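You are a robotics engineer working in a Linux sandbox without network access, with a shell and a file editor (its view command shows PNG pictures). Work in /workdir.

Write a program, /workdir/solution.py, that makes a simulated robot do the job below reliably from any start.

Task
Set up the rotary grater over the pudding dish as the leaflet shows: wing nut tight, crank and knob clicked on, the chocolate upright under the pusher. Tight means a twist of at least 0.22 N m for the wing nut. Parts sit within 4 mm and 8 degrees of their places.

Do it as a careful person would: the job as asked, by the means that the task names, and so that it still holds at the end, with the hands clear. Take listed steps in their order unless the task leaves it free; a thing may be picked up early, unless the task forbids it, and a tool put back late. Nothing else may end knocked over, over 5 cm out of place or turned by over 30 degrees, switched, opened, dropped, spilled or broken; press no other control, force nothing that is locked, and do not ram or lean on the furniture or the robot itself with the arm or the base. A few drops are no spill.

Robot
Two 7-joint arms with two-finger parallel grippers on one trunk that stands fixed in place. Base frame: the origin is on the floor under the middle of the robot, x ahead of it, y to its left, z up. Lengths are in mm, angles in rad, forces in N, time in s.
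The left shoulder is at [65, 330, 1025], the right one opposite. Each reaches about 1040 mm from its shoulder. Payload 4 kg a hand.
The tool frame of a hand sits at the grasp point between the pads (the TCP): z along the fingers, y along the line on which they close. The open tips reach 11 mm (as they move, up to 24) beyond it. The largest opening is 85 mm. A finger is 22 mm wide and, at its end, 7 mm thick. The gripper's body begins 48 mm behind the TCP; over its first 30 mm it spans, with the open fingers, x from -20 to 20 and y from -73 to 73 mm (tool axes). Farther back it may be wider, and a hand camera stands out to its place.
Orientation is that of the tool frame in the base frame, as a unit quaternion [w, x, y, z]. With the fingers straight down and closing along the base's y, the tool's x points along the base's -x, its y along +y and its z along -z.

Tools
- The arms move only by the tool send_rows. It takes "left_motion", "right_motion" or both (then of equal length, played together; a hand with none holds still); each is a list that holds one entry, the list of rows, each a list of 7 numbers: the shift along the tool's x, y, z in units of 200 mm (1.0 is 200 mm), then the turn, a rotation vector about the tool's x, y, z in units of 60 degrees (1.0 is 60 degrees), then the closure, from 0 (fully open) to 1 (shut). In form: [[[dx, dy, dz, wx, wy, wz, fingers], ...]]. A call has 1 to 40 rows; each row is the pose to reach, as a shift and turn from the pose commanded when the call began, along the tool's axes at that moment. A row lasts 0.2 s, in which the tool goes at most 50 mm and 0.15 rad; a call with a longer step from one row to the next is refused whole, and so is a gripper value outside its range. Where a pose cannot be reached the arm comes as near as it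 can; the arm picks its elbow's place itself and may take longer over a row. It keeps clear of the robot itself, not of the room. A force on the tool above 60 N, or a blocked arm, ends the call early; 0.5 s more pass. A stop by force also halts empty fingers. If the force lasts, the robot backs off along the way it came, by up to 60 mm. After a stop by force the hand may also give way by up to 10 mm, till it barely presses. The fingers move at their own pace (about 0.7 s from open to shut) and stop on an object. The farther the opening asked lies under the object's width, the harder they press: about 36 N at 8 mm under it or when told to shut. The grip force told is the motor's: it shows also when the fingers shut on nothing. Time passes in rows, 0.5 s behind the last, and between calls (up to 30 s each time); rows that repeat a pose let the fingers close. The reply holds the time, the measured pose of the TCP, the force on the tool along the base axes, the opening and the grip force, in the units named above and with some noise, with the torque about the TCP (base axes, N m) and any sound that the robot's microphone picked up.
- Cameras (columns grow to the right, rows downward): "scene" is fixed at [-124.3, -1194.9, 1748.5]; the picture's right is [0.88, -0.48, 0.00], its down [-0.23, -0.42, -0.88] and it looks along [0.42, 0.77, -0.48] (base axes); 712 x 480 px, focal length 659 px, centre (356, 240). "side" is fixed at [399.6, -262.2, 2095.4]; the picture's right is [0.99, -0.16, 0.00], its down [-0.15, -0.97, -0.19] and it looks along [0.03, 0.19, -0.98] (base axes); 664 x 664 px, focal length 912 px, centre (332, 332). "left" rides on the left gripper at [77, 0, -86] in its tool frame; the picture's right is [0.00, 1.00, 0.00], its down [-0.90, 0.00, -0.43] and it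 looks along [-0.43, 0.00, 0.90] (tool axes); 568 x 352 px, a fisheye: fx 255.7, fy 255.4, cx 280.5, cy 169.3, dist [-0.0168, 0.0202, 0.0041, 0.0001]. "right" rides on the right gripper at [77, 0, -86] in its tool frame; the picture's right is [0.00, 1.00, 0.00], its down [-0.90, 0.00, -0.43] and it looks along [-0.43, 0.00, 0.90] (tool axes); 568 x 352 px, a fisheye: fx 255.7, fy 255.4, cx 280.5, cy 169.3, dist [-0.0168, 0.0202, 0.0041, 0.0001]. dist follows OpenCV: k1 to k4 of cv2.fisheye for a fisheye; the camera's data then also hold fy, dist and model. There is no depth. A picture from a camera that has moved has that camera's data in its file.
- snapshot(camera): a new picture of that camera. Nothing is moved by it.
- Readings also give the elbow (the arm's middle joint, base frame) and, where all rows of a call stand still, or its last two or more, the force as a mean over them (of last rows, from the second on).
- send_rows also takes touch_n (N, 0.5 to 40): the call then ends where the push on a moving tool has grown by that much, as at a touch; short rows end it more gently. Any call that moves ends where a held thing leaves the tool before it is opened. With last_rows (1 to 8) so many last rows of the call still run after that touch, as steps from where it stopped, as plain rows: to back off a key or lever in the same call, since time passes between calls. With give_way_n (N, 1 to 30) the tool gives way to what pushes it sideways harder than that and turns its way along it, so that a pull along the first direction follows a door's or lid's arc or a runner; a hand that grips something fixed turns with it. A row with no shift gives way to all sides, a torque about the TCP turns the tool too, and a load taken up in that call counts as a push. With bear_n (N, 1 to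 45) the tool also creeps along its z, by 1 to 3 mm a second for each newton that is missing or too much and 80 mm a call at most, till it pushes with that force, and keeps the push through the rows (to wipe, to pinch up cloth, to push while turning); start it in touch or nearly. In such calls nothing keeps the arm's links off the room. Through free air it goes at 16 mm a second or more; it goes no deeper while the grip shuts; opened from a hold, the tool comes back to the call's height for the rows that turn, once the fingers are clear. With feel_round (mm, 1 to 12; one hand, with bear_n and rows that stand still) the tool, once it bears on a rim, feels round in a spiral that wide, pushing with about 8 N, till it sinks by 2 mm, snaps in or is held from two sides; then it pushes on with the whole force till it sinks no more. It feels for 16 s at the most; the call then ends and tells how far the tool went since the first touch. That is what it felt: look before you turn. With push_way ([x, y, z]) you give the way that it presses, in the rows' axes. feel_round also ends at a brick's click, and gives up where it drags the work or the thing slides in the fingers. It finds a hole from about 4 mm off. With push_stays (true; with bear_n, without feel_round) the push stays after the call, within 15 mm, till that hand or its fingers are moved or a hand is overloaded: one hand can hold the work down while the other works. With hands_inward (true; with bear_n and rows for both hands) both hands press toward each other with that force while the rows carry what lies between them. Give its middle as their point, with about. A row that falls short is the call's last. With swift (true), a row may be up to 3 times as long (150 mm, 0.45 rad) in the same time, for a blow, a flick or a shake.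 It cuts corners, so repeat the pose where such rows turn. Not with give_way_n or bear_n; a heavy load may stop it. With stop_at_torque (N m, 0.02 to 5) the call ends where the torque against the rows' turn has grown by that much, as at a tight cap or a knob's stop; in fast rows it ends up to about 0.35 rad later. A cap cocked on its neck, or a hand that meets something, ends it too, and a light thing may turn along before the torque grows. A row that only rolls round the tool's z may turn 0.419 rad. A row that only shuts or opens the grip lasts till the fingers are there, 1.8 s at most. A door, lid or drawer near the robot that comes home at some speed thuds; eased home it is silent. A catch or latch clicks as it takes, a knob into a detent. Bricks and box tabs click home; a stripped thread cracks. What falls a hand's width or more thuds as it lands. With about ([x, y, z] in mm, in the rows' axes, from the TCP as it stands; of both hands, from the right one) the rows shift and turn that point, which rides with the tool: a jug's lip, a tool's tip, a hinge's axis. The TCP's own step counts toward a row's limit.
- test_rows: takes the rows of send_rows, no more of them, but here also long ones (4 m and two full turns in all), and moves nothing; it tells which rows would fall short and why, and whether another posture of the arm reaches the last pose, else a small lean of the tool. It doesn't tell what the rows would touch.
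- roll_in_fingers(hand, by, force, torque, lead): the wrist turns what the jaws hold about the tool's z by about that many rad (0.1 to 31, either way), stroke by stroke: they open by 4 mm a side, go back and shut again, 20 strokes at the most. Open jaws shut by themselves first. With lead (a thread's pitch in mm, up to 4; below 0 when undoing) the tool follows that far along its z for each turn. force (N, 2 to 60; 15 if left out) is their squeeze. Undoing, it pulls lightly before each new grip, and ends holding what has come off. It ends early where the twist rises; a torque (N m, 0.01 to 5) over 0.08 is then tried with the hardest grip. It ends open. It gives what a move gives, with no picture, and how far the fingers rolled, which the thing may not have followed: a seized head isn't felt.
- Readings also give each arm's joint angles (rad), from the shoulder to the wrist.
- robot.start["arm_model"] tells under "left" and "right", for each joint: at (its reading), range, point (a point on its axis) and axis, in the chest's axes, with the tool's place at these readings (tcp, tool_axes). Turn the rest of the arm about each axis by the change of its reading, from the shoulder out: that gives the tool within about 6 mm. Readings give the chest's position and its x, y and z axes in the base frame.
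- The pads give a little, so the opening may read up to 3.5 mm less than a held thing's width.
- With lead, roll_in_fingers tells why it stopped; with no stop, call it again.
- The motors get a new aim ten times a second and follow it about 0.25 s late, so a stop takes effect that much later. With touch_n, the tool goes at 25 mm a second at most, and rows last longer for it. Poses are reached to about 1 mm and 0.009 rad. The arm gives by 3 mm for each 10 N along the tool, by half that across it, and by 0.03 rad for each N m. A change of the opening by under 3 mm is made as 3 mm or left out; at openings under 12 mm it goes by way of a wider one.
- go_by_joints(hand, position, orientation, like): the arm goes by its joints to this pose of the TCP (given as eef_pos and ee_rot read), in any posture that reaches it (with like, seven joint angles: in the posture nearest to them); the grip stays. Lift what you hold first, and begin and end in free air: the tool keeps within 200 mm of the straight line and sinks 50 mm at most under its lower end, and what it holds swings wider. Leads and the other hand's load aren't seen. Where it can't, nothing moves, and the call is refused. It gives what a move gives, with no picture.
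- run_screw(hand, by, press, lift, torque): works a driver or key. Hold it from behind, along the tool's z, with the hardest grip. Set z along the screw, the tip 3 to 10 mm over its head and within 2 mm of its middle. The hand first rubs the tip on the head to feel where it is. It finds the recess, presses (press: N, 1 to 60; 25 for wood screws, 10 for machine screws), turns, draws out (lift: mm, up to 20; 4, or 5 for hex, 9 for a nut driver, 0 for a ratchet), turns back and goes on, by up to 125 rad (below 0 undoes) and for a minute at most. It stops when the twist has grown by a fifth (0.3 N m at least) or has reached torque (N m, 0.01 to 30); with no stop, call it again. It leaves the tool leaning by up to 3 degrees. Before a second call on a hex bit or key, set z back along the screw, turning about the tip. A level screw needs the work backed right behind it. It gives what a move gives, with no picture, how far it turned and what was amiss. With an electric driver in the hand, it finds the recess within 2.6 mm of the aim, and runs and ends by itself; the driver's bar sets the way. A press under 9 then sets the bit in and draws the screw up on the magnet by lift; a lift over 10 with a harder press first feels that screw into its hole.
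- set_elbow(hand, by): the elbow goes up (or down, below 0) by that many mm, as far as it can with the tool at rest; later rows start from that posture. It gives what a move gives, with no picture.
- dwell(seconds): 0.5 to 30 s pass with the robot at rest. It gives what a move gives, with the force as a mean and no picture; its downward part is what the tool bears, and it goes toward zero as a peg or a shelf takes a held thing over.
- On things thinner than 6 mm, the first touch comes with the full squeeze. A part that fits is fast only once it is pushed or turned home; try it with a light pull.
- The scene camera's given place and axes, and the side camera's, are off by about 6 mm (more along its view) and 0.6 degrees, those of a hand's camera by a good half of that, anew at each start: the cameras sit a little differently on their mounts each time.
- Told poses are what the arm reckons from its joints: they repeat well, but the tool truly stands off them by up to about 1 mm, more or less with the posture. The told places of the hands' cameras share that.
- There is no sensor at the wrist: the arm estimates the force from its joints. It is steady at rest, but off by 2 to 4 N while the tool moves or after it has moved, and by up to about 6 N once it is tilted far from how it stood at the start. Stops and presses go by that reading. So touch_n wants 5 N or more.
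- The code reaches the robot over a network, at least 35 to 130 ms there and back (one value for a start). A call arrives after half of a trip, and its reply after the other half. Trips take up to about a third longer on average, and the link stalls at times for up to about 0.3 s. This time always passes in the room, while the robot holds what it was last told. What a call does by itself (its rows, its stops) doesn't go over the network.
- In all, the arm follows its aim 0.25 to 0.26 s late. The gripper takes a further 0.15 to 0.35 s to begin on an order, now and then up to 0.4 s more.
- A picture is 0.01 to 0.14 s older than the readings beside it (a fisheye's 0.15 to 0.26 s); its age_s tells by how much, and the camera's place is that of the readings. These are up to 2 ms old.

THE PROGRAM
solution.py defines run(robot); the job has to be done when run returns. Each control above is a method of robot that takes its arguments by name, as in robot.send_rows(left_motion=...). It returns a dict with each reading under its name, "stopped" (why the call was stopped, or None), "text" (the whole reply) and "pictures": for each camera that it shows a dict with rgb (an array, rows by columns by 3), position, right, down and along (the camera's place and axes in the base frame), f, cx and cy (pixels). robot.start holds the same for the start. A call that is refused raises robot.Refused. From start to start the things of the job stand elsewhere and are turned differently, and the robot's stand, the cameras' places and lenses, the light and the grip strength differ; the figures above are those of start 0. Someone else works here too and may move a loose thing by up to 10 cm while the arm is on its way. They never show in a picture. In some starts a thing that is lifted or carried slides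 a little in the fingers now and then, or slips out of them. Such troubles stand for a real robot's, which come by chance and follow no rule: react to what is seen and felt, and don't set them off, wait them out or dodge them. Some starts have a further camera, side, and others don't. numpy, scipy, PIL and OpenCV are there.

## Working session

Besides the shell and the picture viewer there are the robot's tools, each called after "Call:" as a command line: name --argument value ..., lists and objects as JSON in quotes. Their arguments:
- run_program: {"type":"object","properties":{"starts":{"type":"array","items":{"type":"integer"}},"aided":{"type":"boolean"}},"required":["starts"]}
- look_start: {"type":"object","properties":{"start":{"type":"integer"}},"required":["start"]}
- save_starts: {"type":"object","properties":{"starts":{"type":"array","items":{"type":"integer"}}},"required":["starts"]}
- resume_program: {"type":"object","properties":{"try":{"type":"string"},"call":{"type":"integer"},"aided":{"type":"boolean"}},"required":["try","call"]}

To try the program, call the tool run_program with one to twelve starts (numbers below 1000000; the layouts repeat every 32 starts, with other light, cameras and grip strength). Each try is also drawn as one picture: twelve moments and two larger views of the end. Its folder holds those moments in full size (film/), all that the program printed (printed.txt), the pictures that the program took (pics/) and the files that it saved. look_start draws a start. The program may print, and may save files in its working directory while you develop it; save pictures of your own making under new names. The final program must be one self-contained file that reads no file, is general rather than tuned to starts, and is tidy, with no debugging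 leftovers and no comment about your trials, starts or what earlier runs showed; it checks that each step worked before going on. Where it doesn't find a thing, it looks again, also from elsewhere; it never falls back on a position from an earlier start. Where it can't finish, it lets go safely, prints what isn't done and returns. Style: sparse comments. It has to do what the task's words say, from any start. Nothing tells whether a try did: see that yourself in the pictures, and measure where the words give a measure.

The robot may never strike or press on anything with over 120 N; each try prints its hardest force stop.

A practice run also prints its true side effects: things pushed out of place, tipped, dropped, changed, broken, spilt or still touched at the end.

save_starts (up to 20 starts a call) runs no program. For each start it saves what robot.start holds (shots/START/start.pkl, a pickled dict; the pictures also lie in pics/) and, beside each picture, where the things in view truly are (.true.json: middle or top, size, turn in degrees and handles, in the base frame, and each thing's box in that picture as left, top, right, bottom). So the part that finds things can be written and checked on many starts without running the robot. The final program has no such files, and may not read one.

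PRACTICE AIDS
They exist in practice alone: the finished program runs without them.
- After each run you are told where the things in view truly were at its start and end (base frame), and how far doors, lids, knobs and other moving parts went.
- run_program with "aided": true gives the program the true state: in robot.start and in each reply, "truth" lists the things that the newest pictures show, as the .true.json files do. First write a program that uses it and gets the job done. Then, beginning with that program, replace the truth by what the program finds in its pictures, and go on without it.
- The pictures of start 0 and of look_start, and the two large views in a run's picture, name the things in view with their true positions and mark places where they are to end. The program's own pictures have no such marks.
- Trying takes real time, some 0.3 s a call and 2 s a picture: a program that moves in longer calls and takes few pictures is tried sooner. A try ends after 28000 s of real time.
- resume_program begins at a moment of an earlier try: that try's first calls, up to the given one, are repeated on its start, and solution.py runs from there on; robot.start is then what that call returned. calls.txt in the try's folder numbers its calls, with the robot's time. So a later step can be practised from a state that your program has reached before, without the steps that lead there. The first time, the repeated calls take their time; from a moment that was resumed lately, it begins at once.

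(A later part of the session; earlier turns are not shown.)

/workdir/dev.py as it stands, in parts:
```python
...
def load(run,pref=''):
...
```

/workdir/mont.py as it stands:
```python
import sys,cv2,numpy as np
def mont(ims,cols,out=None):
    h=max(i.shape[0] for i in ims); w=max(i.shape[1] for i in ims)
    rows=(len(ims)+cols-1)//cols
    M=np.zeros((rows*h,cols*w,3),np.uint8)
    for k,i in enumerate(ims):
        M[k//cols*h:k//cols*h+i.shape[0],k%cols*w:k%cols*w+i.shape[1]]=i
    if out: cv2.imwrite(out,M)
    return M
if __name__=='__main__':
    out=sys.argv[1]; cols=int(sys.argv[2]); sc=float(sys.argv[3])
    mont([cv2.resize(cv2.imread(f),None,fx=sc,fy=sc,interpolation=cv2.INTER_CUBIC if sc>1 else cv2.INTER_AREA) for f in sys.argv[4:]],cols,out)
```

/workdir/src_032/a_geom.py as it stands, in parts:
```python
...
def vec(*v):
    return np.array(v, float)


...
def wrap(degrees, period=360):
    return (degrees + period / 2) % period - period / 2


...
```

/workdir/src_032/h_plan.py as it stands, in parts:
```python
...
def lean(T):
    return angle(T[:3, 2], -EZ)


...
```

```bash
cd /workdir && cat src/h_plan.py src/e_kin.py dev_tail.py
```

```text
# ---------------------------------------------------------------- ways to take a part and bring it to its place

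def across(heading, height):
    return shift(z=height) @ turn(EZ, heading + 90) @ DOWN


def endwise(height):
    return shift(z=height) @ turn(EX, 90)


# the tool's pose in the part, the width there, how far the pads may reach beyond, cost
PINCHES = {
    "housing": [(across(90, 122), 35.2, 9, 0), (across(0, 124), 40.4, 5, 10), (across(90, 89.5), 56.4, 15, 20),
                (across(90, 42), 32.2, 15, 20), (across(0, 42), 32.4, 15, 20)],
    "washer": [(across(0, 5.5), 21.6, 4.2, 0)],
    "nut": [(across(90, 6), 16, 4.7, 0), (across(0, 13), 34, 9, 12)],
    "dish": [(across(0, 29), 57.3, 10, 0)],
    "drum": [(across(0, 90), 52.4, 11, 0)],
    "crank": [(across(90, 11), 24.8, 9.5, 0)] + [(across(a, 13.5), 24.8, 5, 5) for a in (0, 30, 60, 120, 150)],
    "knob": [(across(0, 26), 24.5, 8, 0), (endwise(17.5), 34.7, 15, 15)],
    "hopper": [(across(90, 29), 42.1, 12, 0), (across(0, 29), 47.1, 12, 0)],
    "chocolate": [(across(0, 25), 22.4, 5, 0)],
    "pusher": [(across(90, 29), 26.2, 6, 0), (across(0, 29), 31.1, 6, 0)],
}
PLAY = 12

# in the leaflet's order: what a part sits on, its pose there, how far before that it starts its way in,
# and how far short of it the part may stop when it has gone in
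Seat = namedtuple("Seat", "parent pose lead slack")
SEATS = {
    "housing": Seat("base", POST, 48, 5),
    "washer": Seat("base", STUD @ shift(z=6.6), 30, 8),
    "nut": Seat("base", STUD @ shift(z=20.6), 18, 2.5),
    "dish": Seat("base", RECESS @ shift(z=-9.5), 27, 4),
    "drum": Seat("housing", AXLE @ shift(z=49.5) @ DOWN, 88, 4),
    "crank": Seat("housing", AXLE @ shift(z=34.5), 28, 7),
    "knob": Seat("crank", shift(PIN, 0, 7.5), 35, 7),
    "hopper": Seat("housing", shift(z=119), 24, 4),
    "chocolate": Seat("housing", shift(z=140), 30, 5),
    "pusher": Seat("housing", shift(z=142.5), 29, 5),
}
CLICKED = ("crank", "knob")

Goal = namedtuple("Goal", "pose out cost")
Plan = namedtuple("Plan", "cost arm name width held pick goal poses postures")


def earlier(name):
    return list(SEATS)[:list(SEATS).index(name)]


def later(name):
    return list(SEATS)[list(SEATS).index(name) + 1:]


def seat_of(name, at, loose):
    parent = SEATS[name].parent
    return (seat_of(parent, at, loose) if parent in loose else at[parent]) @ SEATS[name].pose


def seat_goals(name, at, loose):
    T = seat_of(name, at, loose)
    cost = -30 if name == "chocolate" else 0  # the fingers always come close to the hopper's rim
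    return [Goal(T @ S, T[:3, 2] * SEATS[name].lead, cost) for S in (spins(24) if name == "nut" else SPINS[name])]


def pinch(frame, tilt, width, room):
    """The tool's pose in a part's frame; a tilt above 0 brings the hand's camera over the part."""
    down = vec(-np.sin(np.radians(tilt)), 0, np.cos(np.radians(tilt)))
    tip = tip_reach(width)
    middle, corner = vec(0, 0, tip - 9), vec(-11 * np.clip(tilt / 20, -1, 1), 0, tip)
    reach = 11 * abs(down[0]) + 9 * max(down[2], 0)
    spot = middle
    if abs(tilt) < 80 and reach > room:
        spot = middle + (corner - middle) * min(1, (reach - room) / ((corner - middle) @ down))
    return frame @ turn(EY, tilt) @ pose(-spot)


def lean(T):
    return angle(T[:3, 2], -EZ)


def awkward(T, free):
    """Cost of a tool pose with so much room round the hand: leaning, with the camera low, or in a tight spot."""
    return 0.06 * lean(T) + 8 * max(0, -T[2, 0]) + 60 / max(free - 3, 0.5) - 5


def upward(T):
    return [moved(T, h * EZ) for h in (0, 20, 40, 60)]


def way_in(T, out):
    return [T, T @ shift(z=-30), moved(T, out / 2)] + upward(moved(T, out))[:3]


class Planner:
    """Plans for one part among the things `at` their poses; `holder` is the arm that has it already."""

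    def __init__(self, cell, name, at, holder=None, mounted=()):
        self.cell, self.name, self.start, self.holder = cell, name, at[name], holder
        self.others = cloud({k: T for k, T in at.items() if k != name})
        self.loose = cKDTree(cloud({k: T for k, T in at.items() if k != name and k in cell.loose and k not in mounted}))
        self.bare = {arm: cell.space(arm, self.others, hand_balls(50), alone=True) for arm in cell.arms}
        self.known = {}

    def room_for(self, poses, opening):
        if not any(arm.chain.within_reach(poses[0]) for arm in self.cell.arms):
            return 0
        corners = np.array([apply(T, hand_corners(opening)[2:]) for T in poses])
        free = min(room_gap(self.cell.walls, corners).min() - 4, corners[..., 2].min() - COUNTER + 1)
        for T in poses:
            if free > 4:
                free = min(free, hand_clearance(T, opening, self.others))
        return free

    def picks(self, G, width):
        """(cost, tool pose, the part in the tool's frame) for the pinch G on each like side of the part."""
        own = apply(self.start, CLOUD[self.name])
        for S in ALIKE[self.name]:
            T = self.start @ S @ G
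            if T[2, 2] > -0.3 or abs(T[2, 1]) > 0.72:
                continue
            tips = np.r_[hand_corners(width)[:2], hand_corners(width + PLAY)[:2]]
            back = max(0, COUNTER + 1.2 - apply(T, tips)[..., 2].min()) / -T[2, 2]
            T = T @ shift(z=-back)
            free = self.room_for(upward(T), width + PLAY) if back < 7 else 0
            if free > 4 and min(hand_clearance(A, width + PLAY, own) for A in upward(T)[:2]) > 3:
                yield awkward(T, free) + back + 10 * T[2, 1] ** 2, T, inv(G @ shift(z=-round(back, 1)))

    def places(self, held, width, goals):
        for goal in goals:
            T = goal.pose @ inv(held)
            free = self.room_for(way_in(T, goal.out), width + PLAY - 3) if T[2, 2] < -0.03 else 0
            if free > 4:
                yield awkward(T, free) + goal.cost, goal

    def open_to_part(self, goal):
        swept = [apply(moved(goal.pose, s * goal.out), CLOUD[self.name]) for s in (0, 0.5, 1)]
        return self.loose.query(np.concatenate(swept), distance_upper_bound=7)[0].min() > 6

    def grips(self):
        """(cost, width, tool pose, the part in the tool's frame) for all ways to take the part."""
        if self.holder:
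            return [(0, round(self.holder.opening), self.holder.T, self.holder.held)]
        return [(cost + c, width, T, held)
                for frame, width, room, cost in PINCHES[self.name]
                for flip in ((0, 180) if len(SPINS[self.name]) == 1 else (0,))
                for tilt in range(-170, 171, 10)
                for c, T, held in self.picks(pinch(frame @ turn(EZ, flip), tilt, width, room), width)]

    def options(self, goals):
        goals, places, found = [goal for goal in goals if self.open_to_part(goal)], {}, []
        for cost, width, T, held in self.grips() if goals else ():
            key = (held.round(1) + 0).tobytes()
            if key not in places:
                places[key] = list(self.places(held, width, goals))
            for c, goal in places[key]:
                turned = 3 - np.trace((T @ held)[:3, :3].T @ goal.pose[:3, :3])
                found.append((cost + c + turned, width, T, held, goal))
        return sorted(found, key=lambda option: option[0])

    def carry(self, space, pick, held, goal, long_way):
        """Tool poses that lift the part, take it low across the counter and bring it before its place."""
        first, last = moved(pick @ held, 40 * EZ), moved(goal.pose, goal.out)
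        spin, way = rotvec(last @ inv(first)), last[:3, 3] - first[:3, 3]
        if long_way:
            spin = spin - 2 * np.pi * unit(spin)
        lifts, found = np.arange(0, 221, 20), []
        spare = max(0, 8 - (room_gap(space.room, apply(first @ inv(held), space.hand[:, :3])) - space.hand[:, 3]).min())
        for bend in (0, 70, -70, 140, -140):
            n = int(max(np.hypot(np.linalg.norm(way), 2.3 * bend) / 70, np.linalg.norm(spin) / 0.45)) + 1
            s = np.linspace(0, 1, 3 * n + 1)[:, None]
            track = first[:3, 3] + s * way + 4 * s * (1 - s) * bend * unit(np.cross(EZ, way))
            if bend and not self.cell.over_counter(track[1:-1], 20).all():
                continue
            line = np.array([pose(p, rot(t * spin) @ first[:3, :3]) @ inv(held) for p, t in zip(track, s)])
            grid = np.array([shift(z=h) for h in lifts]) @ line[:, None]
            free = (space.hand_room(grid, spare) > 7) & space.chain.within_reach(grid)
            stretches = [free[max(k - 3, 0):k + 4].all(0) for k in range(0, len(line), 3)]
            if all(stretch.any() for stretch in stretches):
                poses = [column[stretch.argmax()] for column, stretch in zip(grid[::3], stretches)]
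                found.append((np.mean([(T @ held)[2, 3] for T in poses]) + 0.15 * abs(bend), poses + [line[-1]]))
                if found[-1][0] < track[:, 2].mean() + 35:
                    break
        return min(found, key=lambda f: f[0])[1] if found else None

    def stage(self, arm, T):
        key = arm.side, T.round(1).tobytes()
            self.known[key] = self.bare[arm].postures(T, 14)

    def best(self, goals, also=None, effort=120):
        """The easiest plan that brings the part to one of the goals, or None."""
        best, tries = None, 0
        for cost, width, pick, held, goal in self.options(goals):
            if tries > effort or best and (cost > best.cost or tries > 10):
                break
            for arm in [self.holder] if self.holder else self.cell.arms:
                ends = [(arm.q[None], np.zeros(1)) if self.holder else self.stage(arm, pick)]
                if len(ends[0][0]):
                    ends.append(self.stage(arm, goal.pose @ inv(held)))
                if not len(ends[-1][0]) or best and cost + sum(c.min() for _, c in ends) > best.cost:
                    continue
                tries += 1
                space = self.cell.space(arm, self.others, hand_balls(width, apply(held, CLOUD[self.name])), alone=True)
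                for long_way in (False, True) if gap(pick @ held, goal.pose)[1] > 100 else (False,):
                    poses = self.carry(space, pick, held, goal, long_way)
                    if poses is None:
                        continue
                    stages = [space.postures(T, 14) for T in poses[:-1]] + [self.stage(arm, poses[-1])]
                    postures, strain = space.thread([ends[0], *stages, ends[1]], arm.q)
                    plan = Plan(cost + strain + 12 * self.cell.setbacks[self.name, arm], arm, self.name, width, held, pick, goal, poses, postures)
                    if plan.cost < (best.cost if best else np.inf) and (also is None or also(plan)):
                        best = plan
        return best


def in_the_way(plan, at):
    """The things, nearest first, that the plan's hand or part comes close to."""
    poses = upward(plan.pick) + way_in(plan.goal.pose @ inv(plan.held), plan.goal.out)
    swept = cKDTree(np.concatenate([apply(T @ plan.held, CLOUD[plan.name]) for T in poses[4:]]))
    free = {}
    for name, T in at.items():
        P = apply(T, CLOUD[name])
        free[name] = min(swept.query(P)[0].min() - 2, *(hand_clearance(A, plan.width + PLAY, P) for A in poses))
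    return sorted((name for name in free if free[name] < 8), key=free.get)


def disc(middle, radius):
    return np.concatenate([np.c_[middle[:2] + circle(r), np.full(24, COUNTER)] for r in np.linspace(10, radius, 5)])


def swept(plan):
    """Points of the hand and the part where they pass low over the counter."""
    poses = upward(plan.pick) + way_in(plan.goal.pose @ inv(plan.held), plan.goal.out)
    P = np.concatenate([apply(T, np.r_[hand_corners(plan.width + PLAY).reshape(-1, 3), apply(plan.held, CLOUD[plan.name])]) for T in poses])
    return P[P[:, 2] < COUNTER + 75]


def wrench(base, swing, tilt):
    """The tool's pose on the wing nut, swung round the stud from the side away from the post."""
    return base @ STUD @ shift(z=16.5) @ turn(EZ, swing - 90) @ DOWN @ turn(EY, tilt) @ shift(7.5, 0, -2 - tip_reach(16))


def backing(drum):
    """(cost, tool pose) in which two fingers, 36 mm apart, rest against the end of the drum's collar."""
    along = heading(-drum[:3, 2])
    for roll, tilt, flip in product((0, 20, -20, 40, -40), (0, 20, 40), (0, 180)):
        R = turn(EZ, along + 180) @ turn(EX, roll) @ DOWN @ turn(EY, tilt) @ turn(EZ, flip)
        T = pose(apply(drum, (0, 0, 96))) @ R @ shift(z=(3 if tilt else 12) - tip_reach(36))
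        depth = apply(inv(drum) @ T, hand_corners(36)[:2])[..., 2].min() - 96
        yield abs(roll) / 8 + tilt / 8, moved(T, -depth * drum[:3, 2])


# ---------------------------------------------------------------- kinematics

def spin(axis, angles):
    return Rotation.from_rotvec(np.outer(angles, axis)).as_matrix()


def euler_zyz(R, sign):
    return np.c_[np.arctan2(sign * R[:, 1, 2], sign * R[:, 0, 2]), sign * np.arccos(np.clip(R[:, 2, 2], -1, 1)),
                 np.arctan2(sign * R[:, 2, 1], -sign * R[:, 2, 0])]


class Chain:
    """An arm's joints, reckoned from its upright zero posture."""

    def __init__(self, model, chest):
        T, points, axes = np.eye(4), [], []
        for p, a, q in zip(model["point"], model["axis"], model["at"]):
            points.append(apply(T, p))
            axes.append(T[:3, :3] @ unit(vec(*a)))
            R = rot(-axes[-1] * q)
            T = pose(points[-1] - R @ points[-1], R) @ T
        self.points, self.axes = np.array(points) + chest, np.round(axes)
        self.tool = moved(T @ pose(model["tcp"], np.transpose(model["tool_axes"])), chest)
        self.tool[:3, :3] = np.round(self.tool[:3, :3])
        self.signs = self.axes.sum(1)
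        self.limits = np.array(model["range"])
        self.shoulder = vec(*self.points[0, :2], self.points[1, 2])
        self.upper, self.fore, self.hand = np.diff([*self.points[1::2, 2], self.tool[2, 3]])

    def forward(self, Q):
        """Elbows, wrists and tool poses of the postures Q."""
        Q = np.atleast_2d(Q)
        R, t, joints = np.tile(np.eye(3), (len(Q), 1, 1)), np.zeros((len(Q), 3)), []
        for p, a, q in zip(self.points, self.axes, Q.T):
            joints.append(R @ p + t)
            R = R @ spin(a, q)
            t = joints[-1] - R @ p
        T = np.tile(np.eye(4), (len(Q), 1, 1))
        T[:, :3, :3], T[:, :3, 3] = R @ self.tool[:3, :3], R @ self.tool[:3, 3] + t
        return joints[3], joints[5], T

    def inverse(self, T, swivels, signs=((1, 1), (-1, 1), (1, -1), (-1, -1))):
        """Postures that reach T with the elbow swung by these angles from straight up."""
        wrist = T[:3, 3] - self.hand * T[:3, 2]
        swivel = np.radians(np.tile(swivels, len(signs)))[:, None]
        s2, s6 = np.repeat(signs, len(swivels), 0).T
        aim = np.tile(wrist, (len(swivel), 1))
        for _ in range(3):
            d = np.linalg.norm(aim - self.shoulder, axis=1, keepdims=True)
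            n = (aim - self.shoulder) / d
            up = unit(EZ - n * n[:, 2:])
            c = np.clip((d * d + self.upper ** 2 - self.fore ** 2) / (2 * d * self.upper), -0.9999, 0.9999)
            u = c * n + np.sqrt(1 - c * c) * (np.cos(swivel) * up + np.sin(swivel) * np.cross(n, up))
            f = unit(n * d - self.upper * u)
            y = unit(np.cross(u, f))
            last = np.stack([np.cross(y, f), y, f], 1) @ T[:3, :3] @ self.tool[:3, :3].T
            Q = np.c_[euler_zyz(np.stack([np.cross(y, u), y, u], 2), s2), np.arccos(np.clip((u * f).sum(1), -1, 1)),
                      euler_zyz(last, s6)] * self.signs
            miss = wrist - self.forward(Q)[1]
            aim = aim + miss
        return Q[np.linalg.norm(miss, axis=1) < 6]

    def within_reach(self, T):
        return np.linalg.norm(T[..., :3, 3] - self.hand * T[..., :3, 2] - self.shoulder, axis=-1) < self.upper + self.fore - 8

    def slack(self, Q):
        """How far each posture stays from the joints' ends, rad."""
        return np.minimum(Q - self.limits[:, 0], self.limits[:, 1] - Q).min(-1)


def quaternion(T):
    x, y, z, w = Rotation.from_matrix(T[:3, :3]).as_quat()
    return [float(w), float(x), float(y), float(z)]


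def read_pose(reply, side):
    w, x, y, z = reply[side + "_ee_rot"]
    return pose(reply[side + "_eef_pos"], Rotation.from_quat([x, y, z, w]).as_matrix())


# ---- dev logging
import pickle, time, traceback, functools, sys
np.set_printoptions(precision=1, suppress=True, linewidth=220)
_LOG = open('trace.txt', 'w'); _N = [0]; _T0 = time.time(); _JOB = []; _TAG = ['']; _DEPTH = [0]
NAMES={'grater base':'base','grater housing':'housing','thick washer':'washer','pudding dish':'dish','grater drum':'drum','grater hopper':'hopper','chocolate chunk':'chocolate','grater pusher':'pusher','wing nut':'nut','grater crank':'crank','crank knob':'knob','drum rest':'rest'}
CAP = 2700; _TROUBLES = [0]
class _Cap(BaseException): pass
def log(*a):
    print(f'[{_N[0]} {time.time()-_T0:.0f}s]', ' ' * _DEPTH[0], *a, file=_LOG, flush=True)
def _state(job):
    return dict(at=dict(job.at), loose=set(job.loose), missing=set(job.missing), corner=job.corner, tight=getattr(job,'tight',False), screwed=getattr(job,'screwed',0), moves=Counter(job.detours),
                arms={a.side: (a.mount, a.closure, a.holds, a.held, a.width) for a in job.arms}, n=_N[0])
class _Robot:
    def __init__(s, robot): s.r = robot; s.start = robot.start; s.Refused = robot.Refused
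    def __getattr__(s, name):
        def f(**kw):
            if time.time() - _T0 > CAP or _TROUBLES[0] > 6: raise _Cap()
            try: r = getattr(s.r, name)(**kw)
            except s.Refused as e:
                log('REFUSED', name, str(e)[:300]); raise
            _N[0] += 1
            if name == 'snapshot':
                j = _JOB[0]; cam = kw['camera']
                rec = dict(tag=f'{_TAG[0]}@{_N[0]}', cam=cam, pic=r['pictures'][cam], truth=r.get('truth'), left=j.left.T, right=j.right.T, op=(j.left.opening, j.right.opening), mount=getattr(getattr(j, cam, None), 'mount', None), state=_state(j))
                with open('log.pkl', 'ab') as o: pickle.dump(rec, o)
                s.truth = {NAMES[t['name']]: t for t in r.get('truth') or [] if t['name'] in NAMES}
            else:
                ex = [l for l in r['text'].split('\n') if l.strip() and not l.startswith(('left_','right_','chest','clock','truth','left joints','right joints','stops so far','hardest press'))]
                side = kw.get('hand') or ('left' if 'left_motion' in kw else 'right' if 'right_motion' in kw else None)
                opts = {k: v for k, v in kw.items() if k in ('touch_n', 'feel_round', 'stop_at_torque')}
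                for sd in ([side] if side and not ('left_motion' in kw and 'right_motion' in kw) else ['left','right'] if side else []):
                    log('  .', name[:4], sd[0], np.array(r[sd + '_eef_pos']), 'F', np.array(r[sd + '_contact_force']), 'Mz', r[sd + '_moment'][2], *(['sw', round(heading((inv(_JOB[0].at['base']) @ read_pose(r, sd))[:3, 2]) - 90), round(_JOB[0].screwed)] if _TAG[0].startswith('tighten') else []), 'op', r[sd + '_opening'], opts or '', ' | '.join(ex)[:260], *(['q', r[sd + '_joint angles']] if 'out of reach' in r['text'] or 'leant' in r['text'] else []))
                if not side and ex: log('  .', name, ' | '.join(ex)[:260])
            return r
        return f
def _mid(name):
    P = MESH[name].tris.reshape(-1, 3); return (P.min(0) + P.max(0)) / 2
def _err(job, name):
    t = getattr(job.robot, 'truth', {}).get(name)
    return '' if t is None or name not in job.at else f"err {apply(job.at[name], _mid(name)) - t['centre']} tilt {t.get('tilt')} yaw {t.get('yaw')}"
def _show(x):
    if isinstance(x, Plan):
        E = x.goal.pose @ inv(x.held)
        return f'<{x.name} {x.arm.side} c{x.cost:.0f} w{x.width:.0f} lean {lean(x.pick):.0f}/{lean(E):.0f} cam {E[2,0]:.1f} n{len(x.poses)} to {x.goal.pose[:3,3]}>'
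    if isinstance(x, Arm): return x.side
    if isinstance(x, Match): return f'M({x.share:.2f},{x.length})'
    if isinstance(x, (str, bool, float, np.floating)): return f'{x:.2f}' if isinstance(x, (float, np.floating)) else str(x)
    if isinstance(x, tuple): return ' '.join(map(_show, x))
    return ''
def _wrap(cls, name, tag=False, quiet=False):
    f = getattr(cls, name)
    @functools.wraps(f)
    def g(self, *a, **k):
        if tag: _TAG[0] = name + '_' + next((x.name if isinstance(x, Plan) else x for x in a if isinstance(x, (Plan, str))), '')
        if not quiet: log(name, *map(_show, a))
        _TROUBLES[0] += name == 'recover' and _TAG[0] != 'finish'
        if name == 'finish': _TAG[0] = 'finish'
        if name in ('set_down', 'find_missing', 'turn_base'): _EV.append(name + (':' + a[0].name if a else ''))
        if name == 'step':
            with open('steps.pkl', 'ab') as o: pickle.dump(_state(self), o)
        _DEPTH[0] += 1; before = dict(self.at); _BEST[0] = Match(None, 0, 0)
        try: r = f(self, *a, **k)
        except Exception as e:
            _DEPTH[0] -= 1
            if not hasattr(e, 'told'): log('!!', name, repr(e)[:200]); e.told = 1
            raise
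        _DEPTH[0] -= 1
        if name == 'locate_crank': log(name, _show(r), 'swing', round(np.degrees(np.arcsin(self.at['crank'][2, 1])), 1), _err(self, 'crank'))
        elif name == 'watch':
            if self.missing: log('watch missing', self.missing)
        elif name == 'shut_in':
            if r: log('shut_in', a[0])
        elif name.startswith('locate') or name == 'sits':
            n = a[1] if name == 'locate' else 'base' if name == 'locate_assembly' else a[1].holds if name == 'locate_in_hand' else 'nut' if name == 'locate_wings' else a[0]
            T = _BEST[0].pose if name == 'sits' and _BEST[0].pose is not None and n != 'chocolate' else self.at[n]
            log(name, n, _show(_BEST[0]), _show(r), 'moved', centre(n, T) - centre(n, before[n]), f'{apart(n, T, before[n])[1]:.1f}deg', _err(self, n))
        elif name == 'recognise':
            for n in self.at:
                if n not in before or before[n] is not self.at[n]: log('   found', n, centre(n, self.at[n]), self.at[n][2, :3], _err(self, n))
            log('   missing', self.missing)
        elif _show(r) and name != 'step': log(name, '->', _show(r))
        return r
    setattr(cls, name, g)
_EV = []; _LAST = [None]; _BEST = [Match(None, 0, 0)]
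_fit0 = fit
def fit(*a, **k):
    _LAST[0] = _fit0(*a, **k); _BEST[0] = max(_BEST[0], _LAST[0], key=share); return _LAST[0]
for _n in ('step', 'next_move', 'lay_anew', 'insert', 'click_on', 'let_go', 'recover', 'back_drum', 'recognise', 'nut_postures', 'make_way', 'clear_round', 'finish'):
    if hasattr(Job, _n): _wrap(Job, _n)
for _n in ('take', 'set_down', 'seat', 'tighten', 'aim', 'find_missing', 'get_bearings', 'turn_base', 'inspect', 'confirm'):
    if hasattr(Job, _n): _wrap(Job, _n, True, _n == 'confirm')
for _n in ('locate', 'locate_assembly', 'locate_in_hand', 'sits', 'locate_crank', 'locate_wings', 'watch', 'shut_in'): _wrap(Job, _n, quiet=True)
_init0 = Job.__init__
def _init(self, robot):
    _init0(self, robot); _JOB.append(self)
Job.__init__ = _init
_run0 = run
RESUME = None
def run(robot):
    if RESUME:
        import glob
        d = glob.glob(f'/workdir/runs/{RESUME[0]}')[0]; S = []
        with open(d + '/steps.pkl', 'rb') as f:
            while f.peek(1): S.append(pickle.load(f))
        st = [s for s in S if s['n'] == RESUME[1]][-1]; _N[0] = st['n']
        robot.start.setdefault('arm_model', pickle.load(open('/workdir/shots/0/start.pkl', 'rb'))['arm_model'])
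        def bearings(job):
            job.at, job.loose, job.missing, job.corner, job.tight, job.detours = (st[k] for k in ('at', 'loose', 'missing', 'corner', 'tight', 'moves'))
            job.oriented = True; job.room = kitchen(job.corner); job.screwed = st.get('screwed', 0)
            for a in job.arms: a.mount, a.closure, a.holds, a.held, a.width = st['arms'][a.side]
        Job.get_bearings = bearings
    try: _run0(_Robot(robot))
    except _Cap: log('CAP'); print('CAP')
    except Exception:
        log(traceback.format_exc()); print(traceback.format_exc()[-300:])
    try:
        j = _JOB[0]; print('summary', ' '.join(_EV))
    except Exception: pass
    log('END', _JOB[0].reply['clock'], 'loose', _JOB[0].loose); print('calls', _N[0], 'real', round(time.time() - _T0), 'loose', _JOB[0].loose)
```

```bash
cd /workdir && cat tr.sh; ls runs | tail -15; W=170 ./tr.sh 32 23 | grep -v '  \. ' | sed -n '60,160p'
```

```text
#!/bin/bash
# tr.sh RUN START [FROM TO] : without range, no call lines
f=/workdir/runs/$(printf %03d $1)_start$2/trace.txt
if [ -z "$3" ]; then grep -v '^\[[0-9]* [0-9]*s\] *\. ' $f; else awk -v a=$3 -v b=$4 '{n=substr($1,2)+0} n>=a && n<=b' $f; fi | sed -E 's/^\[([0-9]+) [0-9]+s\] +/\1 /; s/ +/ /g; s/\[ /[/g; s/ \]/]/g; s/; the commanded pose[^|]*//; s/the force on the tool changed by as much as was asked/TOUCH/; s/\(right hand\)|\(left hand\)//g' | cut -c1-${W:-190}
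031_start5
031_start8
031_start9
032_start0
032_start11
032_start12
032_start13
032_start18
032_start19
032_start2
032_start23
032_start26
032_start6
032_start8
032_start9
133 insert right 
135 insert -> True
135 let_go right
140 sits nut M(0.59,68.0) moved [0.3 -0.9 0.2] 1.2deg err [-0.4 0.3 -0.] tilt 0 yaw 1.0
140 step
140 tighten
140 nut_postures
140 nut_postures -> right 
151 locate_assembly base M(0.78,276.717951257732) moved [0.2 -1.5 -0.] 0.2deg err [0.7 -1.5 0.4] tilt 0 yaw -91.0
151 locate_wings nut M(0.86,73.0) moved [0.1 -0.4 0.3] 12.9deg err [0. -1.7 0.2] tilt 0 yaw 1.0
214 step
214 next_move dish
214 next_move -> <dish left c19 w57 lean 30/30 cam 0.5 n7 to [536.7 37.4 908.5]> True
214 seat <dish left c19 w57 lean 30/30 cam 0.5 n7 to [536.7 37.4 908.5]>
214 take <dish left c19 w57 lean 30/30 cam 0.5 n7 to [536.7 37.4 908.5]>
228 locate dish M(0.85,106.0) False moved [0. 0. 0.] 0.0deg err [0.4 -1. 0.6] tilt 0 yaw 4.0
228 watch missing {'dish'}
228 !! take Trouble("the dish can't be seen where expected")
228 recover
228 step
228 find_missing
240 recognise base housing drum dish hopper crank pusher chocolate knob washer nut False
240 missing {'dish'}
240 recognise base housing drum dish hopper crank pusher chocolate knob washer nut True
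240 found dish [548.9 187.4 935.] [0. -0. -1.] err [-1.1 -0.6 18.3] tilt 0 yaw 4.0
240 missing set()
245 locate dish M(0.50,122.0) False moved [0. 0. 0.] 0.0deg err [-1.1 -0.6 18.3] tilt 0 yaw 4.0
245 recognise base housing drum dish hopper crank pusher chocolate knob washer nut True
245 missing {'dish'}
262 recognise base housing drum dish hopper crank pusher chocolate knob washer nut False
262 missing {'dish'}
262 recognise base housing drum dish hopper crank pusher chocolate knob washer nut True
262 missing {'dish'}
262 recognise base housing drum dish hopper crank pusher chocolate knob washer nut True
262 missing {'dish'}
283 recognise base housing drum dish hopper crank pusher chocolate knob washer nut False
283 found dish [551. 186.7 920.1] [0. -0. 1.] err [1. -1.3 0.8] tilt 0 yaw 4.0
283 missing set()
283 recognise base housing drum dish hopper crank pusher chocolate knob washer nut True
283 missing set()
283 recognise base housing drum dish hopper crank pusher chocolate knob washer nut True
283 missing set()
283 step
283 next_move dish
283 next_move -> <dish left c19 w57 lean 30/30 cam 0.5 n8 to [536.7 37.4 908.5]> True
283 seat <dish left c19 w57 lean 30/30 cam 0.5 n8 to [536.7 37.4 908.5]>
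283 take <dish left c19 w57 lean 30/30 cam 0.5 n8 to [536.7 37.4 908.5]>
296 locate dish M(0.88,106.0) False moved [0. 0. 0.] 0.0deg err [1. -1.3 0.8] tilt 0 yaw 4.0
296 watch missing {'dish'}
296 !! take Trouble("the dish can't be seen where expected")
296 recover
296 step
296 find_missing
308 recognise base housing drum dish hopper crank pusher chocolate knob washer nut False
308 missing {'dish'}
308 recognise base housing drum dish hopper crank pusher chocolate knob washer nut True
308 found dish [548.9 187.3 935.] [0. 0. -1.] err [-1.1 -0.7 18.3] tilt 0 yaw 4.0
308 missing set()
313 locate dish M(0.54,129.0) True moved [0.4 1.8 0.] 0.0deg err [-0.7 1.2 18.3] tilt 0 yaw 4.0
313 recognise base housing drum dish hopper crank pusher chocolate knob washer nut True
313 missing set()
313 step
313 next_move dish
313 make_way dish
313 lay_anew dish 
313 clear_round dish
313 lay_anew drum 
313 lay_anew -> <drum left c30 w52 lean 0/7 cam 0.1 n6 to [390.1 65.9 920.9]>
313 clear_round -> <drum left c30 w52 lean 0/7 cam 0.1 n6 to [390.1 65.9 920.9]>
313 next_move -> <drum left c30 w52 lean 0/7 cam 0.1 n6 to [390.1 65.9 920.9]> False
313 set_down <drum left c30 w52 lean 0/7 cam 0.1 n6 to [390.1 65.9 920.9]>
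313 take <drum left c30 w52 lean 0/7 cam 0.1 n6 to [390.1 65.9 920.9]>
320 locate drum M(0.84,197.0) True moved [-1.8 2.8 -0.1] 0.1deg err [-0.9 1.4 0.] tilt 90 yaw -96.0
332 locate_in_hand drum M(0.86,143.0) 0.86 moved [-0.5 -0.3 0.1] 0.8deg err [-0.5 1. 0.3] tilt 94 yaw 143.0
335 let_go left
341 locate drum M(0.92,195.0) True moved [1.5 0.6 -0.] 2.0deg err [-0.7 2. 0.] tilt 93 yaw 163.0
341 step
341 next_move dish
341 make_way dish
341 lay_anew dish 
341 clear_round dish
341 lay_anew dish 
341 !! next_move Lost('there is no way to take the dish')
341 finish
341 recover
341 recover
346 END 787.9 loose {'chocolate', 'pusher', 'hopper', 'drum', 'knob', 'crank', 'dish'}
```

```bash
cd /workdir && cat v/c.py v/st.py | head -90; cat v/col.py
```

```text
# c.py NAME/width RUN:START@call ... : raw crop over overlay (pose after the fit that followed, refitted)
from dev import *
name,_,w=sys.argv[1].partition('/'); w=int(w or 120); top=[];bot=[]; cache_={}
for key in sys.argv[2:]:
    run,_,tag=key.partition('@'); S=cache_.setdefault(run,None) or load(run); cache_[run]=S
    s,v=next((s,v) for s,v in S if s['tag'].endswith('@'+tag) or s['tag'].startswith(tag))
    at=s['state']['at']; T=at[name]
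    c=v.project(centre(name,T)); sc=screens([v],name,T,at)
    m=fit([v],MESH[name],T,vec(1.5,1.5,1,1,1,2),pose(centre(name,T)),sc,WIDE[2:])
    top.append(overlay(v,[],c=c,w=w,out=380)); im=overlay(v,[(MESH[name],m.pose)],c=c,w=w,out=380,screens=sc[0]); cv2.putText(im,f"{key} {m.share:.2f}",(4,16),0,0.5,(0,255,255),1); bot.append(im)
mont(top+bot,len(top),'v/a.png')
from simw import *
class Fake:
    def __init__(s,k): s.start=start(k%32)
def resume(run,k,call=None):
    S=[]
    with open(f'/workdir/runs/{run:03d}_start{k}/steps.pkl','rb') as f:
        while f.peek(1): S.append(pickle.load(f))
    st=S[-1] if call is None else [s for s in S if s['n']<=call][-1]
    j=Job(Fake(k)); j.at,j.loose,j.missing,j.corner,j.tight,j.detours=(st[x] for x in('at','loose','missing','corner','tight','moves')); j.room=kitchen(j.corner)
    for a in j.arms: a.mount,a.closure,a.holds,a.held,a.width=st['arms'][a.side]
    return j
def topview(j,out='v/a.png',extra=None):
    im=np.full((800,1150,3),255,np.uint8); f=lambda P:np.c_[1100-2*(P[:,1]-j.corner[1]),700-2*(P[:,0]-j.corner[0])].astype(int)
    cv2.rectangle(im,(50,96),(1100,796),(0,0,0))
    for n,T in j.at.items():
        P=apply(T,CLOUD[n])
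        for p,z in zip(f(P),P[:,2]): cv2.circle(im,tuple(p),2,(0,int((z-900)*1.5),200) if n not in j.loose else (200,int((z-900)*1.5),0),-1)
        cv2.putText(im,n,tuple(f(P.mean(0)[None])[0]),0,.6,(0,0,0),2)
    if extra is not None:
        for p in f(extra): cv2.circle(im,tuple(p),1,(0,160,0),-1)
    return im
exec(open('v/rp.py').read().split("def replay")[0])
import collections
R=collections.defaultdict(list)
def col(views,name,T,at):
    samples=[np.zeros((0,3))]
    for view,hiding in zip(views,screens(views,name,T,at)):
        P=apply(T,CLOUD[name][::3]); uv=view.project(P)[None]; seen=view.sees(uv)
        for tris in hiding[1:]: seen&=~hidden(P,tris,view.T[:3,3])
        r,g,_=view.sample(view.rgb,uv)[seen].T
        samples.append(np.c_[(r-g)/(r+g+1),view.sample(view.channels,uv)[seen][:,:2]])
    s=np.concatenate(samples); return np.median(s,0)[:2] if len(s) else None
for d in sorted(glob.glob('runs/03[12]_start*')):
    key=f"{int(d[5:8])}:{d.split('start')[1]}"
    for s,v in load(key,'take'):
        n=s['tag'].split('@')[0][5:]; at=s['state']['at']; T={NAMES[t['name']]:t for t in s['truth'] if t['name'] in NAMES}
        if n in T and np.linalg.norm(apply(at[n],mid(n))-T[n]['centre'])<3 and not any(a[2] for a in s['state']['arms'].values()):
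            c=col([v],n,at[n],at)
            if c is not None: R[n].append(c)
for n,v in R.items(): v=np.array(v); print(n,len(v),'red',np.percentile(v[:,0],[0,10,50,90,100]),'light',np.percentile(v[:,1],[0,10,50,90,100]).round())
```

```bash
cd /workdir && cat dev.py | head -60; W=200 ./tr.sh 32 26 | grep -n -i "chocolate" | tail -14
```

```text
import glob,pickle,json,sys
for f in sorted(glob.glob('/workdir/src/[a-z]_*.py')): exec(compile(open(f).read(),f,'exec'))
from mont import mont
np.set_printoptions(precision=2,suppress=True,linewidth=160)
def step6(d): return pose(d[:3],rot(np.asarray(d[3:])/57.3))
def overlay(v,items,c=None,w=120,out=360,gam=0.7,screens=()):
    if c is None: c=v.project(apply(items[0][1],(items[0][0].tris.reshape(-1,3).min(0)+items[0][0].tris.reshape(-1,3).max(0))/2))
    sc=out/w
    M=np.array([[sc,0,out/2-sc*c[0]],[0,sc,out/2-sc*c[1]]])
    im=cv2.warpAffine(np.ascontiguousarray(v.pic['rgb'][...,::-1]),M,(out,out),flags=cv2.INTER_CUBIC)
    im=(255*(im/255.)**gam).astype(np.uint8)
    for m,T in items:
        idx,s,n,o=v.edge_points(m,T,screens,step=max(1,5/sc))
        P=m.edges[idx,0]+s*(m.edges[idx,1]-m.edges[idx,0])
        for q,oo in zip(v.project(apply(T,P))*sc+M[:,2],o):
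            cv2.circle(im,(int(q[0]*16),int(q[1]*16)),10,(0,255,0) if oo else (255,255,0),-1,cv2.LINE_AA,4)
    return im
def shapefit(views,build,p0,fixed=(),iters=(6,4,3,2,2,1.5,1.5),mount=None,prior=3.,quiet=False,screens=()):
    """build(p)->(mesh,T); p dict; keys m0..m5 = mount of all views"""
    p=dict(p0); keys=[k for k in p if k not in fixed]
    def setm(p):
        if 'm0' in p:
            for v in views: v.mount=step6([p[f'm{i}'] for i in range(6)])
    for reach in iters:
        setm(p); m,T=build(p); obs=[]
        for v in views:
            idx,s,n,o=v.edge_points(m,T,screens)
            if len(idx)==0: continue
            P=m.edges[idx,0]+s*(m.edges[idx,1]-m.edges[idx,0]); uv=v.project(apply(T,P))
            d,st=v.find_edges(uv,n,reach); obs.append((v,idx,s,n,uv+d[:,None]*n,st/(st+5)))
        def res(p):
            setm(p); m,T=build(p)
            return np.concatenate([((v.project(apply(T,m.edges[idx,0]+s*(m.edges[idx,1]-m.edges[idx,0])))-q)*n).sum(1) for v,idx,s,n,q,w in obs])
        w0=np.concatenate([o[-1] for o in obs]); r=res(p)
        J=np.stack([(res({**p,k:p[k]+0.01})-r)/0.01 for k in keys],1); dx=np.zeros(len(keys))
        off=np.array([p[k]-p0[k] for k in keys])
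        for _ in range(6):
            e=r+J@dx; w=w0/(1+(e/(0.25*reach))**2)**2
            H=J.T@(J*w[:,None])+np.eye(len(keys))*10/prior**2
            dx=-np.linalg.solve(H,J.T@(w*r)+off*10/prior**2)
        for k,d in zip(keys,dx): p[k]+=d
    setm(p)
    if not quiet: print('n',len(r),'med',np.median(abs(e)).round(2),{k:round(float(v),2) for k,v in p.items()})
    return p
def load(run,pref=''):
    run=str(run); d=glob.glob(f'/workdir/runs/{int(run.split(":")[0]):03d}_start{run.split(":")[1] if ":" in run else "*"}')[0]
    if glob.glob(d+'/shots.pkl'): S=pickle.load(open(d+'/shots.pkl','rb'))
    else:
        S=[]
        with open(d+'/log.pkl','rb') as f:
            while f.peek(1): S.append(pickle.load(f))
    def mk(s):
        c=s['cam']
        return View(s['pic'],s.get('mount'),apply(s[c],hand_screen(s['op'][c=='right'])) if c in('left','right') else None)
    return [(s,mk(s)) for s in S if s['tag'].startswith(pref)]
def start(s): return pickle.load(open(f'/workdir/shots/{s}/start.pkl','rb'))
def truth(s):
    T={}
    for f in glob.glob(f'/workdir/shots/{s}/pics/*.true.json'):
        for t in json.load(open(f))['things']: T[t['name']]=t
12:39 missing {'nut', 'washer', 'chocolate', 'knob'}
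14:39 missing {'nut', 'washer', 'chocolate', 'knob'}
15:39 recognise chocolate knob washer nut
16:39 found chocolate [567.9 -39.8 915.] [0. -0. 1.] err [0.9 -0.8 0.] tilt 0 yaw 96.0
143:401 next_move chocolate
144:401 next_move -> <chocolate left c15 w22 lean 0/0 cam 0.0 n6 to [493.8 37.7 1058.]> True
145:401 seat <chocolate left c15 w22 lean 0/0 cam 0.0 n6 to [493.8 37.7 1058.]>
146:401 take <chocolate left c15 w22 lean 0/0 cam 0.0 n6 to [493.8 37.7 1058.]>
147:408 locate chocolate M(0.72,62.0) True moved [-1. -0.1 0.] 1.0deg err [-0.1 -0.9 0.] tilt 0 yaw 96.0
148:418 aim <chocolate left c15 w22 lean 0/0 cam 0.0 n6 to [493.8 37.7 1058.]> 
149:420 locate_in_hand chocolate M(0.77,48.0) 0.63 moved [0.4 0. -0.2] 0.4deg err [0.3 -0.1 -0.7] tilt 0 yaw 89.0
155:427 sits chocolate M(0.88,123.0) moved [0. 0. 0.] 0.0deg err [-1.5 -6.3 1.7] tilt 3 yaw 90.0
```

```bash
cd /workdir && W=220 ./tr.sh 32 26 416 445; cat > v/ch.py <<'E'
from dev import *
for d in sorted(glob.glob('runs/03[0-9]_start*')):
    key=f"{int(d[5:8])}:{d.split('start')[1]}"
    try: S=load(key)
    except Exception: continue
    out=[]
    for s,v in S:
        if not s['truth']: continue
        T={t['name']:t for t in s['truth']}
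        if 'chocolate chunk' in T and 'grater hopper' in T and 'hopper' not in s['state']['loose'] and T['chocolate chunk']['centre'][2]>1000:
            c,h=T['chocolate chunk'],T['grater hopper']; R=s['state']['at']['housing'][:3,:3]
            arm=[a for a in s['state']['arms'] if s['state']['arms'][a][2]=='chocolate']
            out.append(f"{s['tag'][-12:]} {(vec(*c['centre'])-h['centre'])@R} t{c.get('tilt')} y{wrap(c.get('yaw')-h.get('yaw'),90):.0f}"+(f" closing {s[arm[0]][:3,1]@R} lean {lean(s[arm[0]]):.0f}" if arm else ''))
    if out: print(key,*out[:4],sep='\n   ')
E
./py v/ch.py
```

```text
416 . go_b l [550.3 55.4 1135.5] F [-0.3 1.4 -0.6] Mz 0.05 op 22.4 
417 . go_b l [493.6 37.4 1171.9] F [0.2 0.9 -0.7] Mz 0.11 op 22.4 
418 . go_b l [493.5 37.4 1131.7] F [0.2 0.9 -0.8] Mz 0.08 op 22.4 
418 aim <chocolate left c15 w22 lean 0/0 cam 0.0 n6 to [493.8 37.7 1058.]> 
420 locate_in_hand chocolate M(0.77,48.0) 0.63 moved [0.4 0. -0.2] 0.4deg err [0.3 -0.1 -0.7] tilt 0 yaw 89.0
420 locate_assembly base M(0.83,149.8502247645904) moved [-0.4 -0. -0.] 0.2deg err [0.7 -0.5 0.4] tilt 0 yaw -90.0
420 insert left 
421 . send l [493.7 38.4 1128.7] F [-0.3 1.2 0.4] Mz -0.01 op 22.4 {'touch_n': 10} 
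422 . send l [493.3 38. 1102.6] F [-0.4 2.1 -0.7] Mz 0.09 op 22.4 {'touch_n': 7} 
422 insert -> True
422 let_go left
423 . send l [493.4 38. 1102.7] F [-0.4 2.1 -0.6] Mz 0.08 op 25.6 
424 . send l [493.4 38. 1102.7] F [-0.3 2. -0.5] Mz 0.08 op 32.3 
425 . send l [492.9 38.7 1137.2] F [-0.4 1.4 -1.3] Mz -0.06 op 32.3 {'touch_n': 15} 
427 sits hopper M(0.88,123.0) moved [0.1 0.1 0.2] 0.2deg err [0.5 -0.3 0.1] tilt 0 yaw -90.0
427 sits chocolate M(0.88,123.0) moved [0. 0. 0.] 0.0deg err [-1.5 -6.3 1.7] tilt 3 yaw 90.0
427 step
427 next_move pusher
427 next_move -> <pusher right c11 w31 lean 10/10 cam 0.2 n7 to [493.5 37.7 1060.5]> True
427 seat <pusher right c11 w31 lean 10/10 cam 0.2 n7 to [493.5 37.7 1060.5]>
427 take <pusher right c11 w31 lean 10/10 cam 0.2 n7 to [493.5 37.7 1060.5]>
428 . go_b l [328.3 179.2 1202.3] F [-0.3 0.2 -0.4] Mz 0.13 op 32.3 
429 . go_b l [149.9 300.3 1149.8] F [1.4 0.3 -0.1] Mz 0.05 op 32.3 
430 . send r [149.9 -300. 1149.7] F [-0.4 -0.4 0.4] Mz -0.05 op 42.9 
431 . go_b r [409.2 -207.7 1146.9] F [-1.2 -0.5 -0.6] Mz -0.12 op 42.9 
432 . go_b r [652.1 -148.9 988.7] F [0.3 -0.2 0.] Mz -0.09 op 42.9 
433 . send r [651.7 -148.9 1002.6] F [-0.3 0.3 0.7] Mz 0.03 op 42.9 
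435 locate pusher M(0.84,112.0) True moved [-1.1 -0.1 -0.] 1.5deg err [0.1 -0.7 0.4] tilt 0 yaw -18.0
436 . send r [650.6 -149.8 983.3] F [0.1 -1.5 -0.2] Mz 0.06 op 42.9 {'touch_n': 12} 
437 . send r [651.2 -149.5 948.9] F [-1.6 -2. 1.5] Mz 0.04 op 42.9 {'touch_n': 10} 
438 . send r [651.2 -149.6 948.9] F [-1.2 -1.9 1.4] Mz 0.04 op 32.0 
439 . send r [651.8 -149.3 973.4] F [-2. -1.8 -0.9] Mz -0.24 op 32.0 
440 . go_b r [652.2 -149.3 987.7] F [-0.4 0. -0.5] Mz -0.15 op 32.0 
441 . go_b r [619.7 -111.2 1017.7] F [-0.6 -1. -1.] Mz -0.17 op 32.0 
442 . go_b r [587.9 -74.5 1047.5] F [0. -0.8 0.1] Mz -0.12 op 32.0 
443 . go_b r [556.3 -36.7 1118.7] F [-0.2 -0.6 -1.5] Mz -0.17 op 32.0 
444 . go_b r [524.5 0.8 1148.6] F [-0.7 -0.8 -1.3] Mz -0.07 op 32.0 
445 . go_b r [493. 37.5 1177.4] F [-2.3 -1.2 -0.3] Mz -0.14 op 32.0 
31:20
   hocolate@415 [-0.04  1.06 47.  ] t0 y0 closing [ 1. -0.  0.] lean 30
   hocolate@421 [  3.05   0.9  -13.  ] t5 y0
   e_pusher@427 [  3.05   0.9  -13.  ] t5 y0
   m_pusher@440 [  3.05   0.9  -13.  ] t5 y0
31:3
   hocolate@434 [ 0.99  0.14 46.  ] t0 y0 closing [1. 0. 0.] lean 10
   hocolate@440 [ -2.17   1.8  -12.  ] t1 y-1
   e_pusher@448 [ -2.17   1.8  -12.  ] t1 y-1
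   m_pusher@461 [ -2.17   1.8  -12.  ] t1 y-1
31:5
   hocolate@413 [-0.11 -0.94 47.  ] t0 y0 closing [ 1. -0.  0.] lean 10
   hocolate@419 [  0.1    0.98 -12.  ] t1 y6
   e_pusher@426 [  0.1    0.98 -12.  ] t1 y6
   m_pusher@438 [  0.1    0.98 -12.  ] t1 y6
32:0
   hocolate@494 [-1.    0.01 46.  ] t0 y-1 closing [ 1. -0. -0.] lean 30
   hocolate@501 [ -0.01  -2.   -13.  ] t2 y1
   e_pusher@507 [ -0.01  -2.   -13.  ] t2 y1
   m_pusher@520 [ -0.01  -2.   -13.  ] t2 y1
32:11
   hocolate@443 [ 1.   -0.01 45.  ] t1 y0 closing [1. 0. 0.] lean 30
   hocolate@450 [  0.   1. -13.] t6 y1
   e_pusher@459 [  0.   1. -13.] t6 y1
   m_pusher@471 [  0.   1. -13.] t6 y1
32:12
   hocolate@459 [ 0.  0. 47.] t0 y1 closing [ 1.  0. -0.] lean 40
   hocolate@466 [ -1.01   0.99 -12.  ] t6 y0
   e_pusher@473 [ -1.01   0.99 -12.  ] t6 y0
   m_pusher@485 [ -1.01   0.99 -12.  ] t6 y0
32:13
   hocolate@425 [-0.  0. 43.] t0 y0 closing [1. 0. 0.] lean 30
   hocolate@432 [ -0.01  -3.   -13.  ] t2 y0
   e_pusher@440 [ -0.01  -3.   -13.  ] t2 y0
   m_pusher@452 [ -0.01  -3.   -13.  ] t2 y0
32:19
   hocolate@403 [ 0.01 -1.   45.  ] t1 y0 closing [ 1.   -0.   -0.01] lean 10
   hocolate@410 [  1.     0.01 -13.  ] t2 y0
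   e_pusher@422 [  1.     0.01 -13.  ] t2 y0
   m_pusher@434 [  1.     0.01 -13.  ] t2 y0
32:2
   hocolate@430 [ 1. -1. 47.] t0 y-1 closing [ 1. -0. -0.] lean 10
   hocolate@437 [ -0.01   2.   -12.  ] t1 y-5
   e_pusher@443 [ -0.01   2.   -12.  ] t1 y-5
   m_pusher@456 [ -0.01   2.   -12.  ] t1 y-5
32:26
   hocolate@420 [ 0.99  1.01 46.  ] t0 y-1 closing [ 1. -0.  0.] lean 0
   hocolate@427 [ -6.01   1.96 -13.  ] t3 y0
   e_pusher@435 [ -6.01   1.96 -13.  ] t3 y0
   m_pusher@448 [ -6.01   1.96 -13.  ] t3 y0
32:6
   hocolate@471 [ 0.  0. 45.] t0 y0 closing [ 1.    0.01 -0.  ] lean 30
   hocolate@478 [  0.03   1.   -13.  ] t3 y3
   e_pusher@487 [  0.03   1.   -13.  ] t3 y3
   m_pusher@499 [  0.03   1.   -13.  ] t3 y3
32:9
   hocolate@416 [ 0.04  1.   47.  ] t0 y0 closing [ 1.  0. -0.] lean 10
   hocolate@423 [ -1.03  -0.97 -13.  ] t8 y0
   e_pusher@430 [ -1.03  -0.97 -13.  ] t8 y0
   m_pusher@442 [ -1.03  -0.97 -13.  ] t8 y0
```

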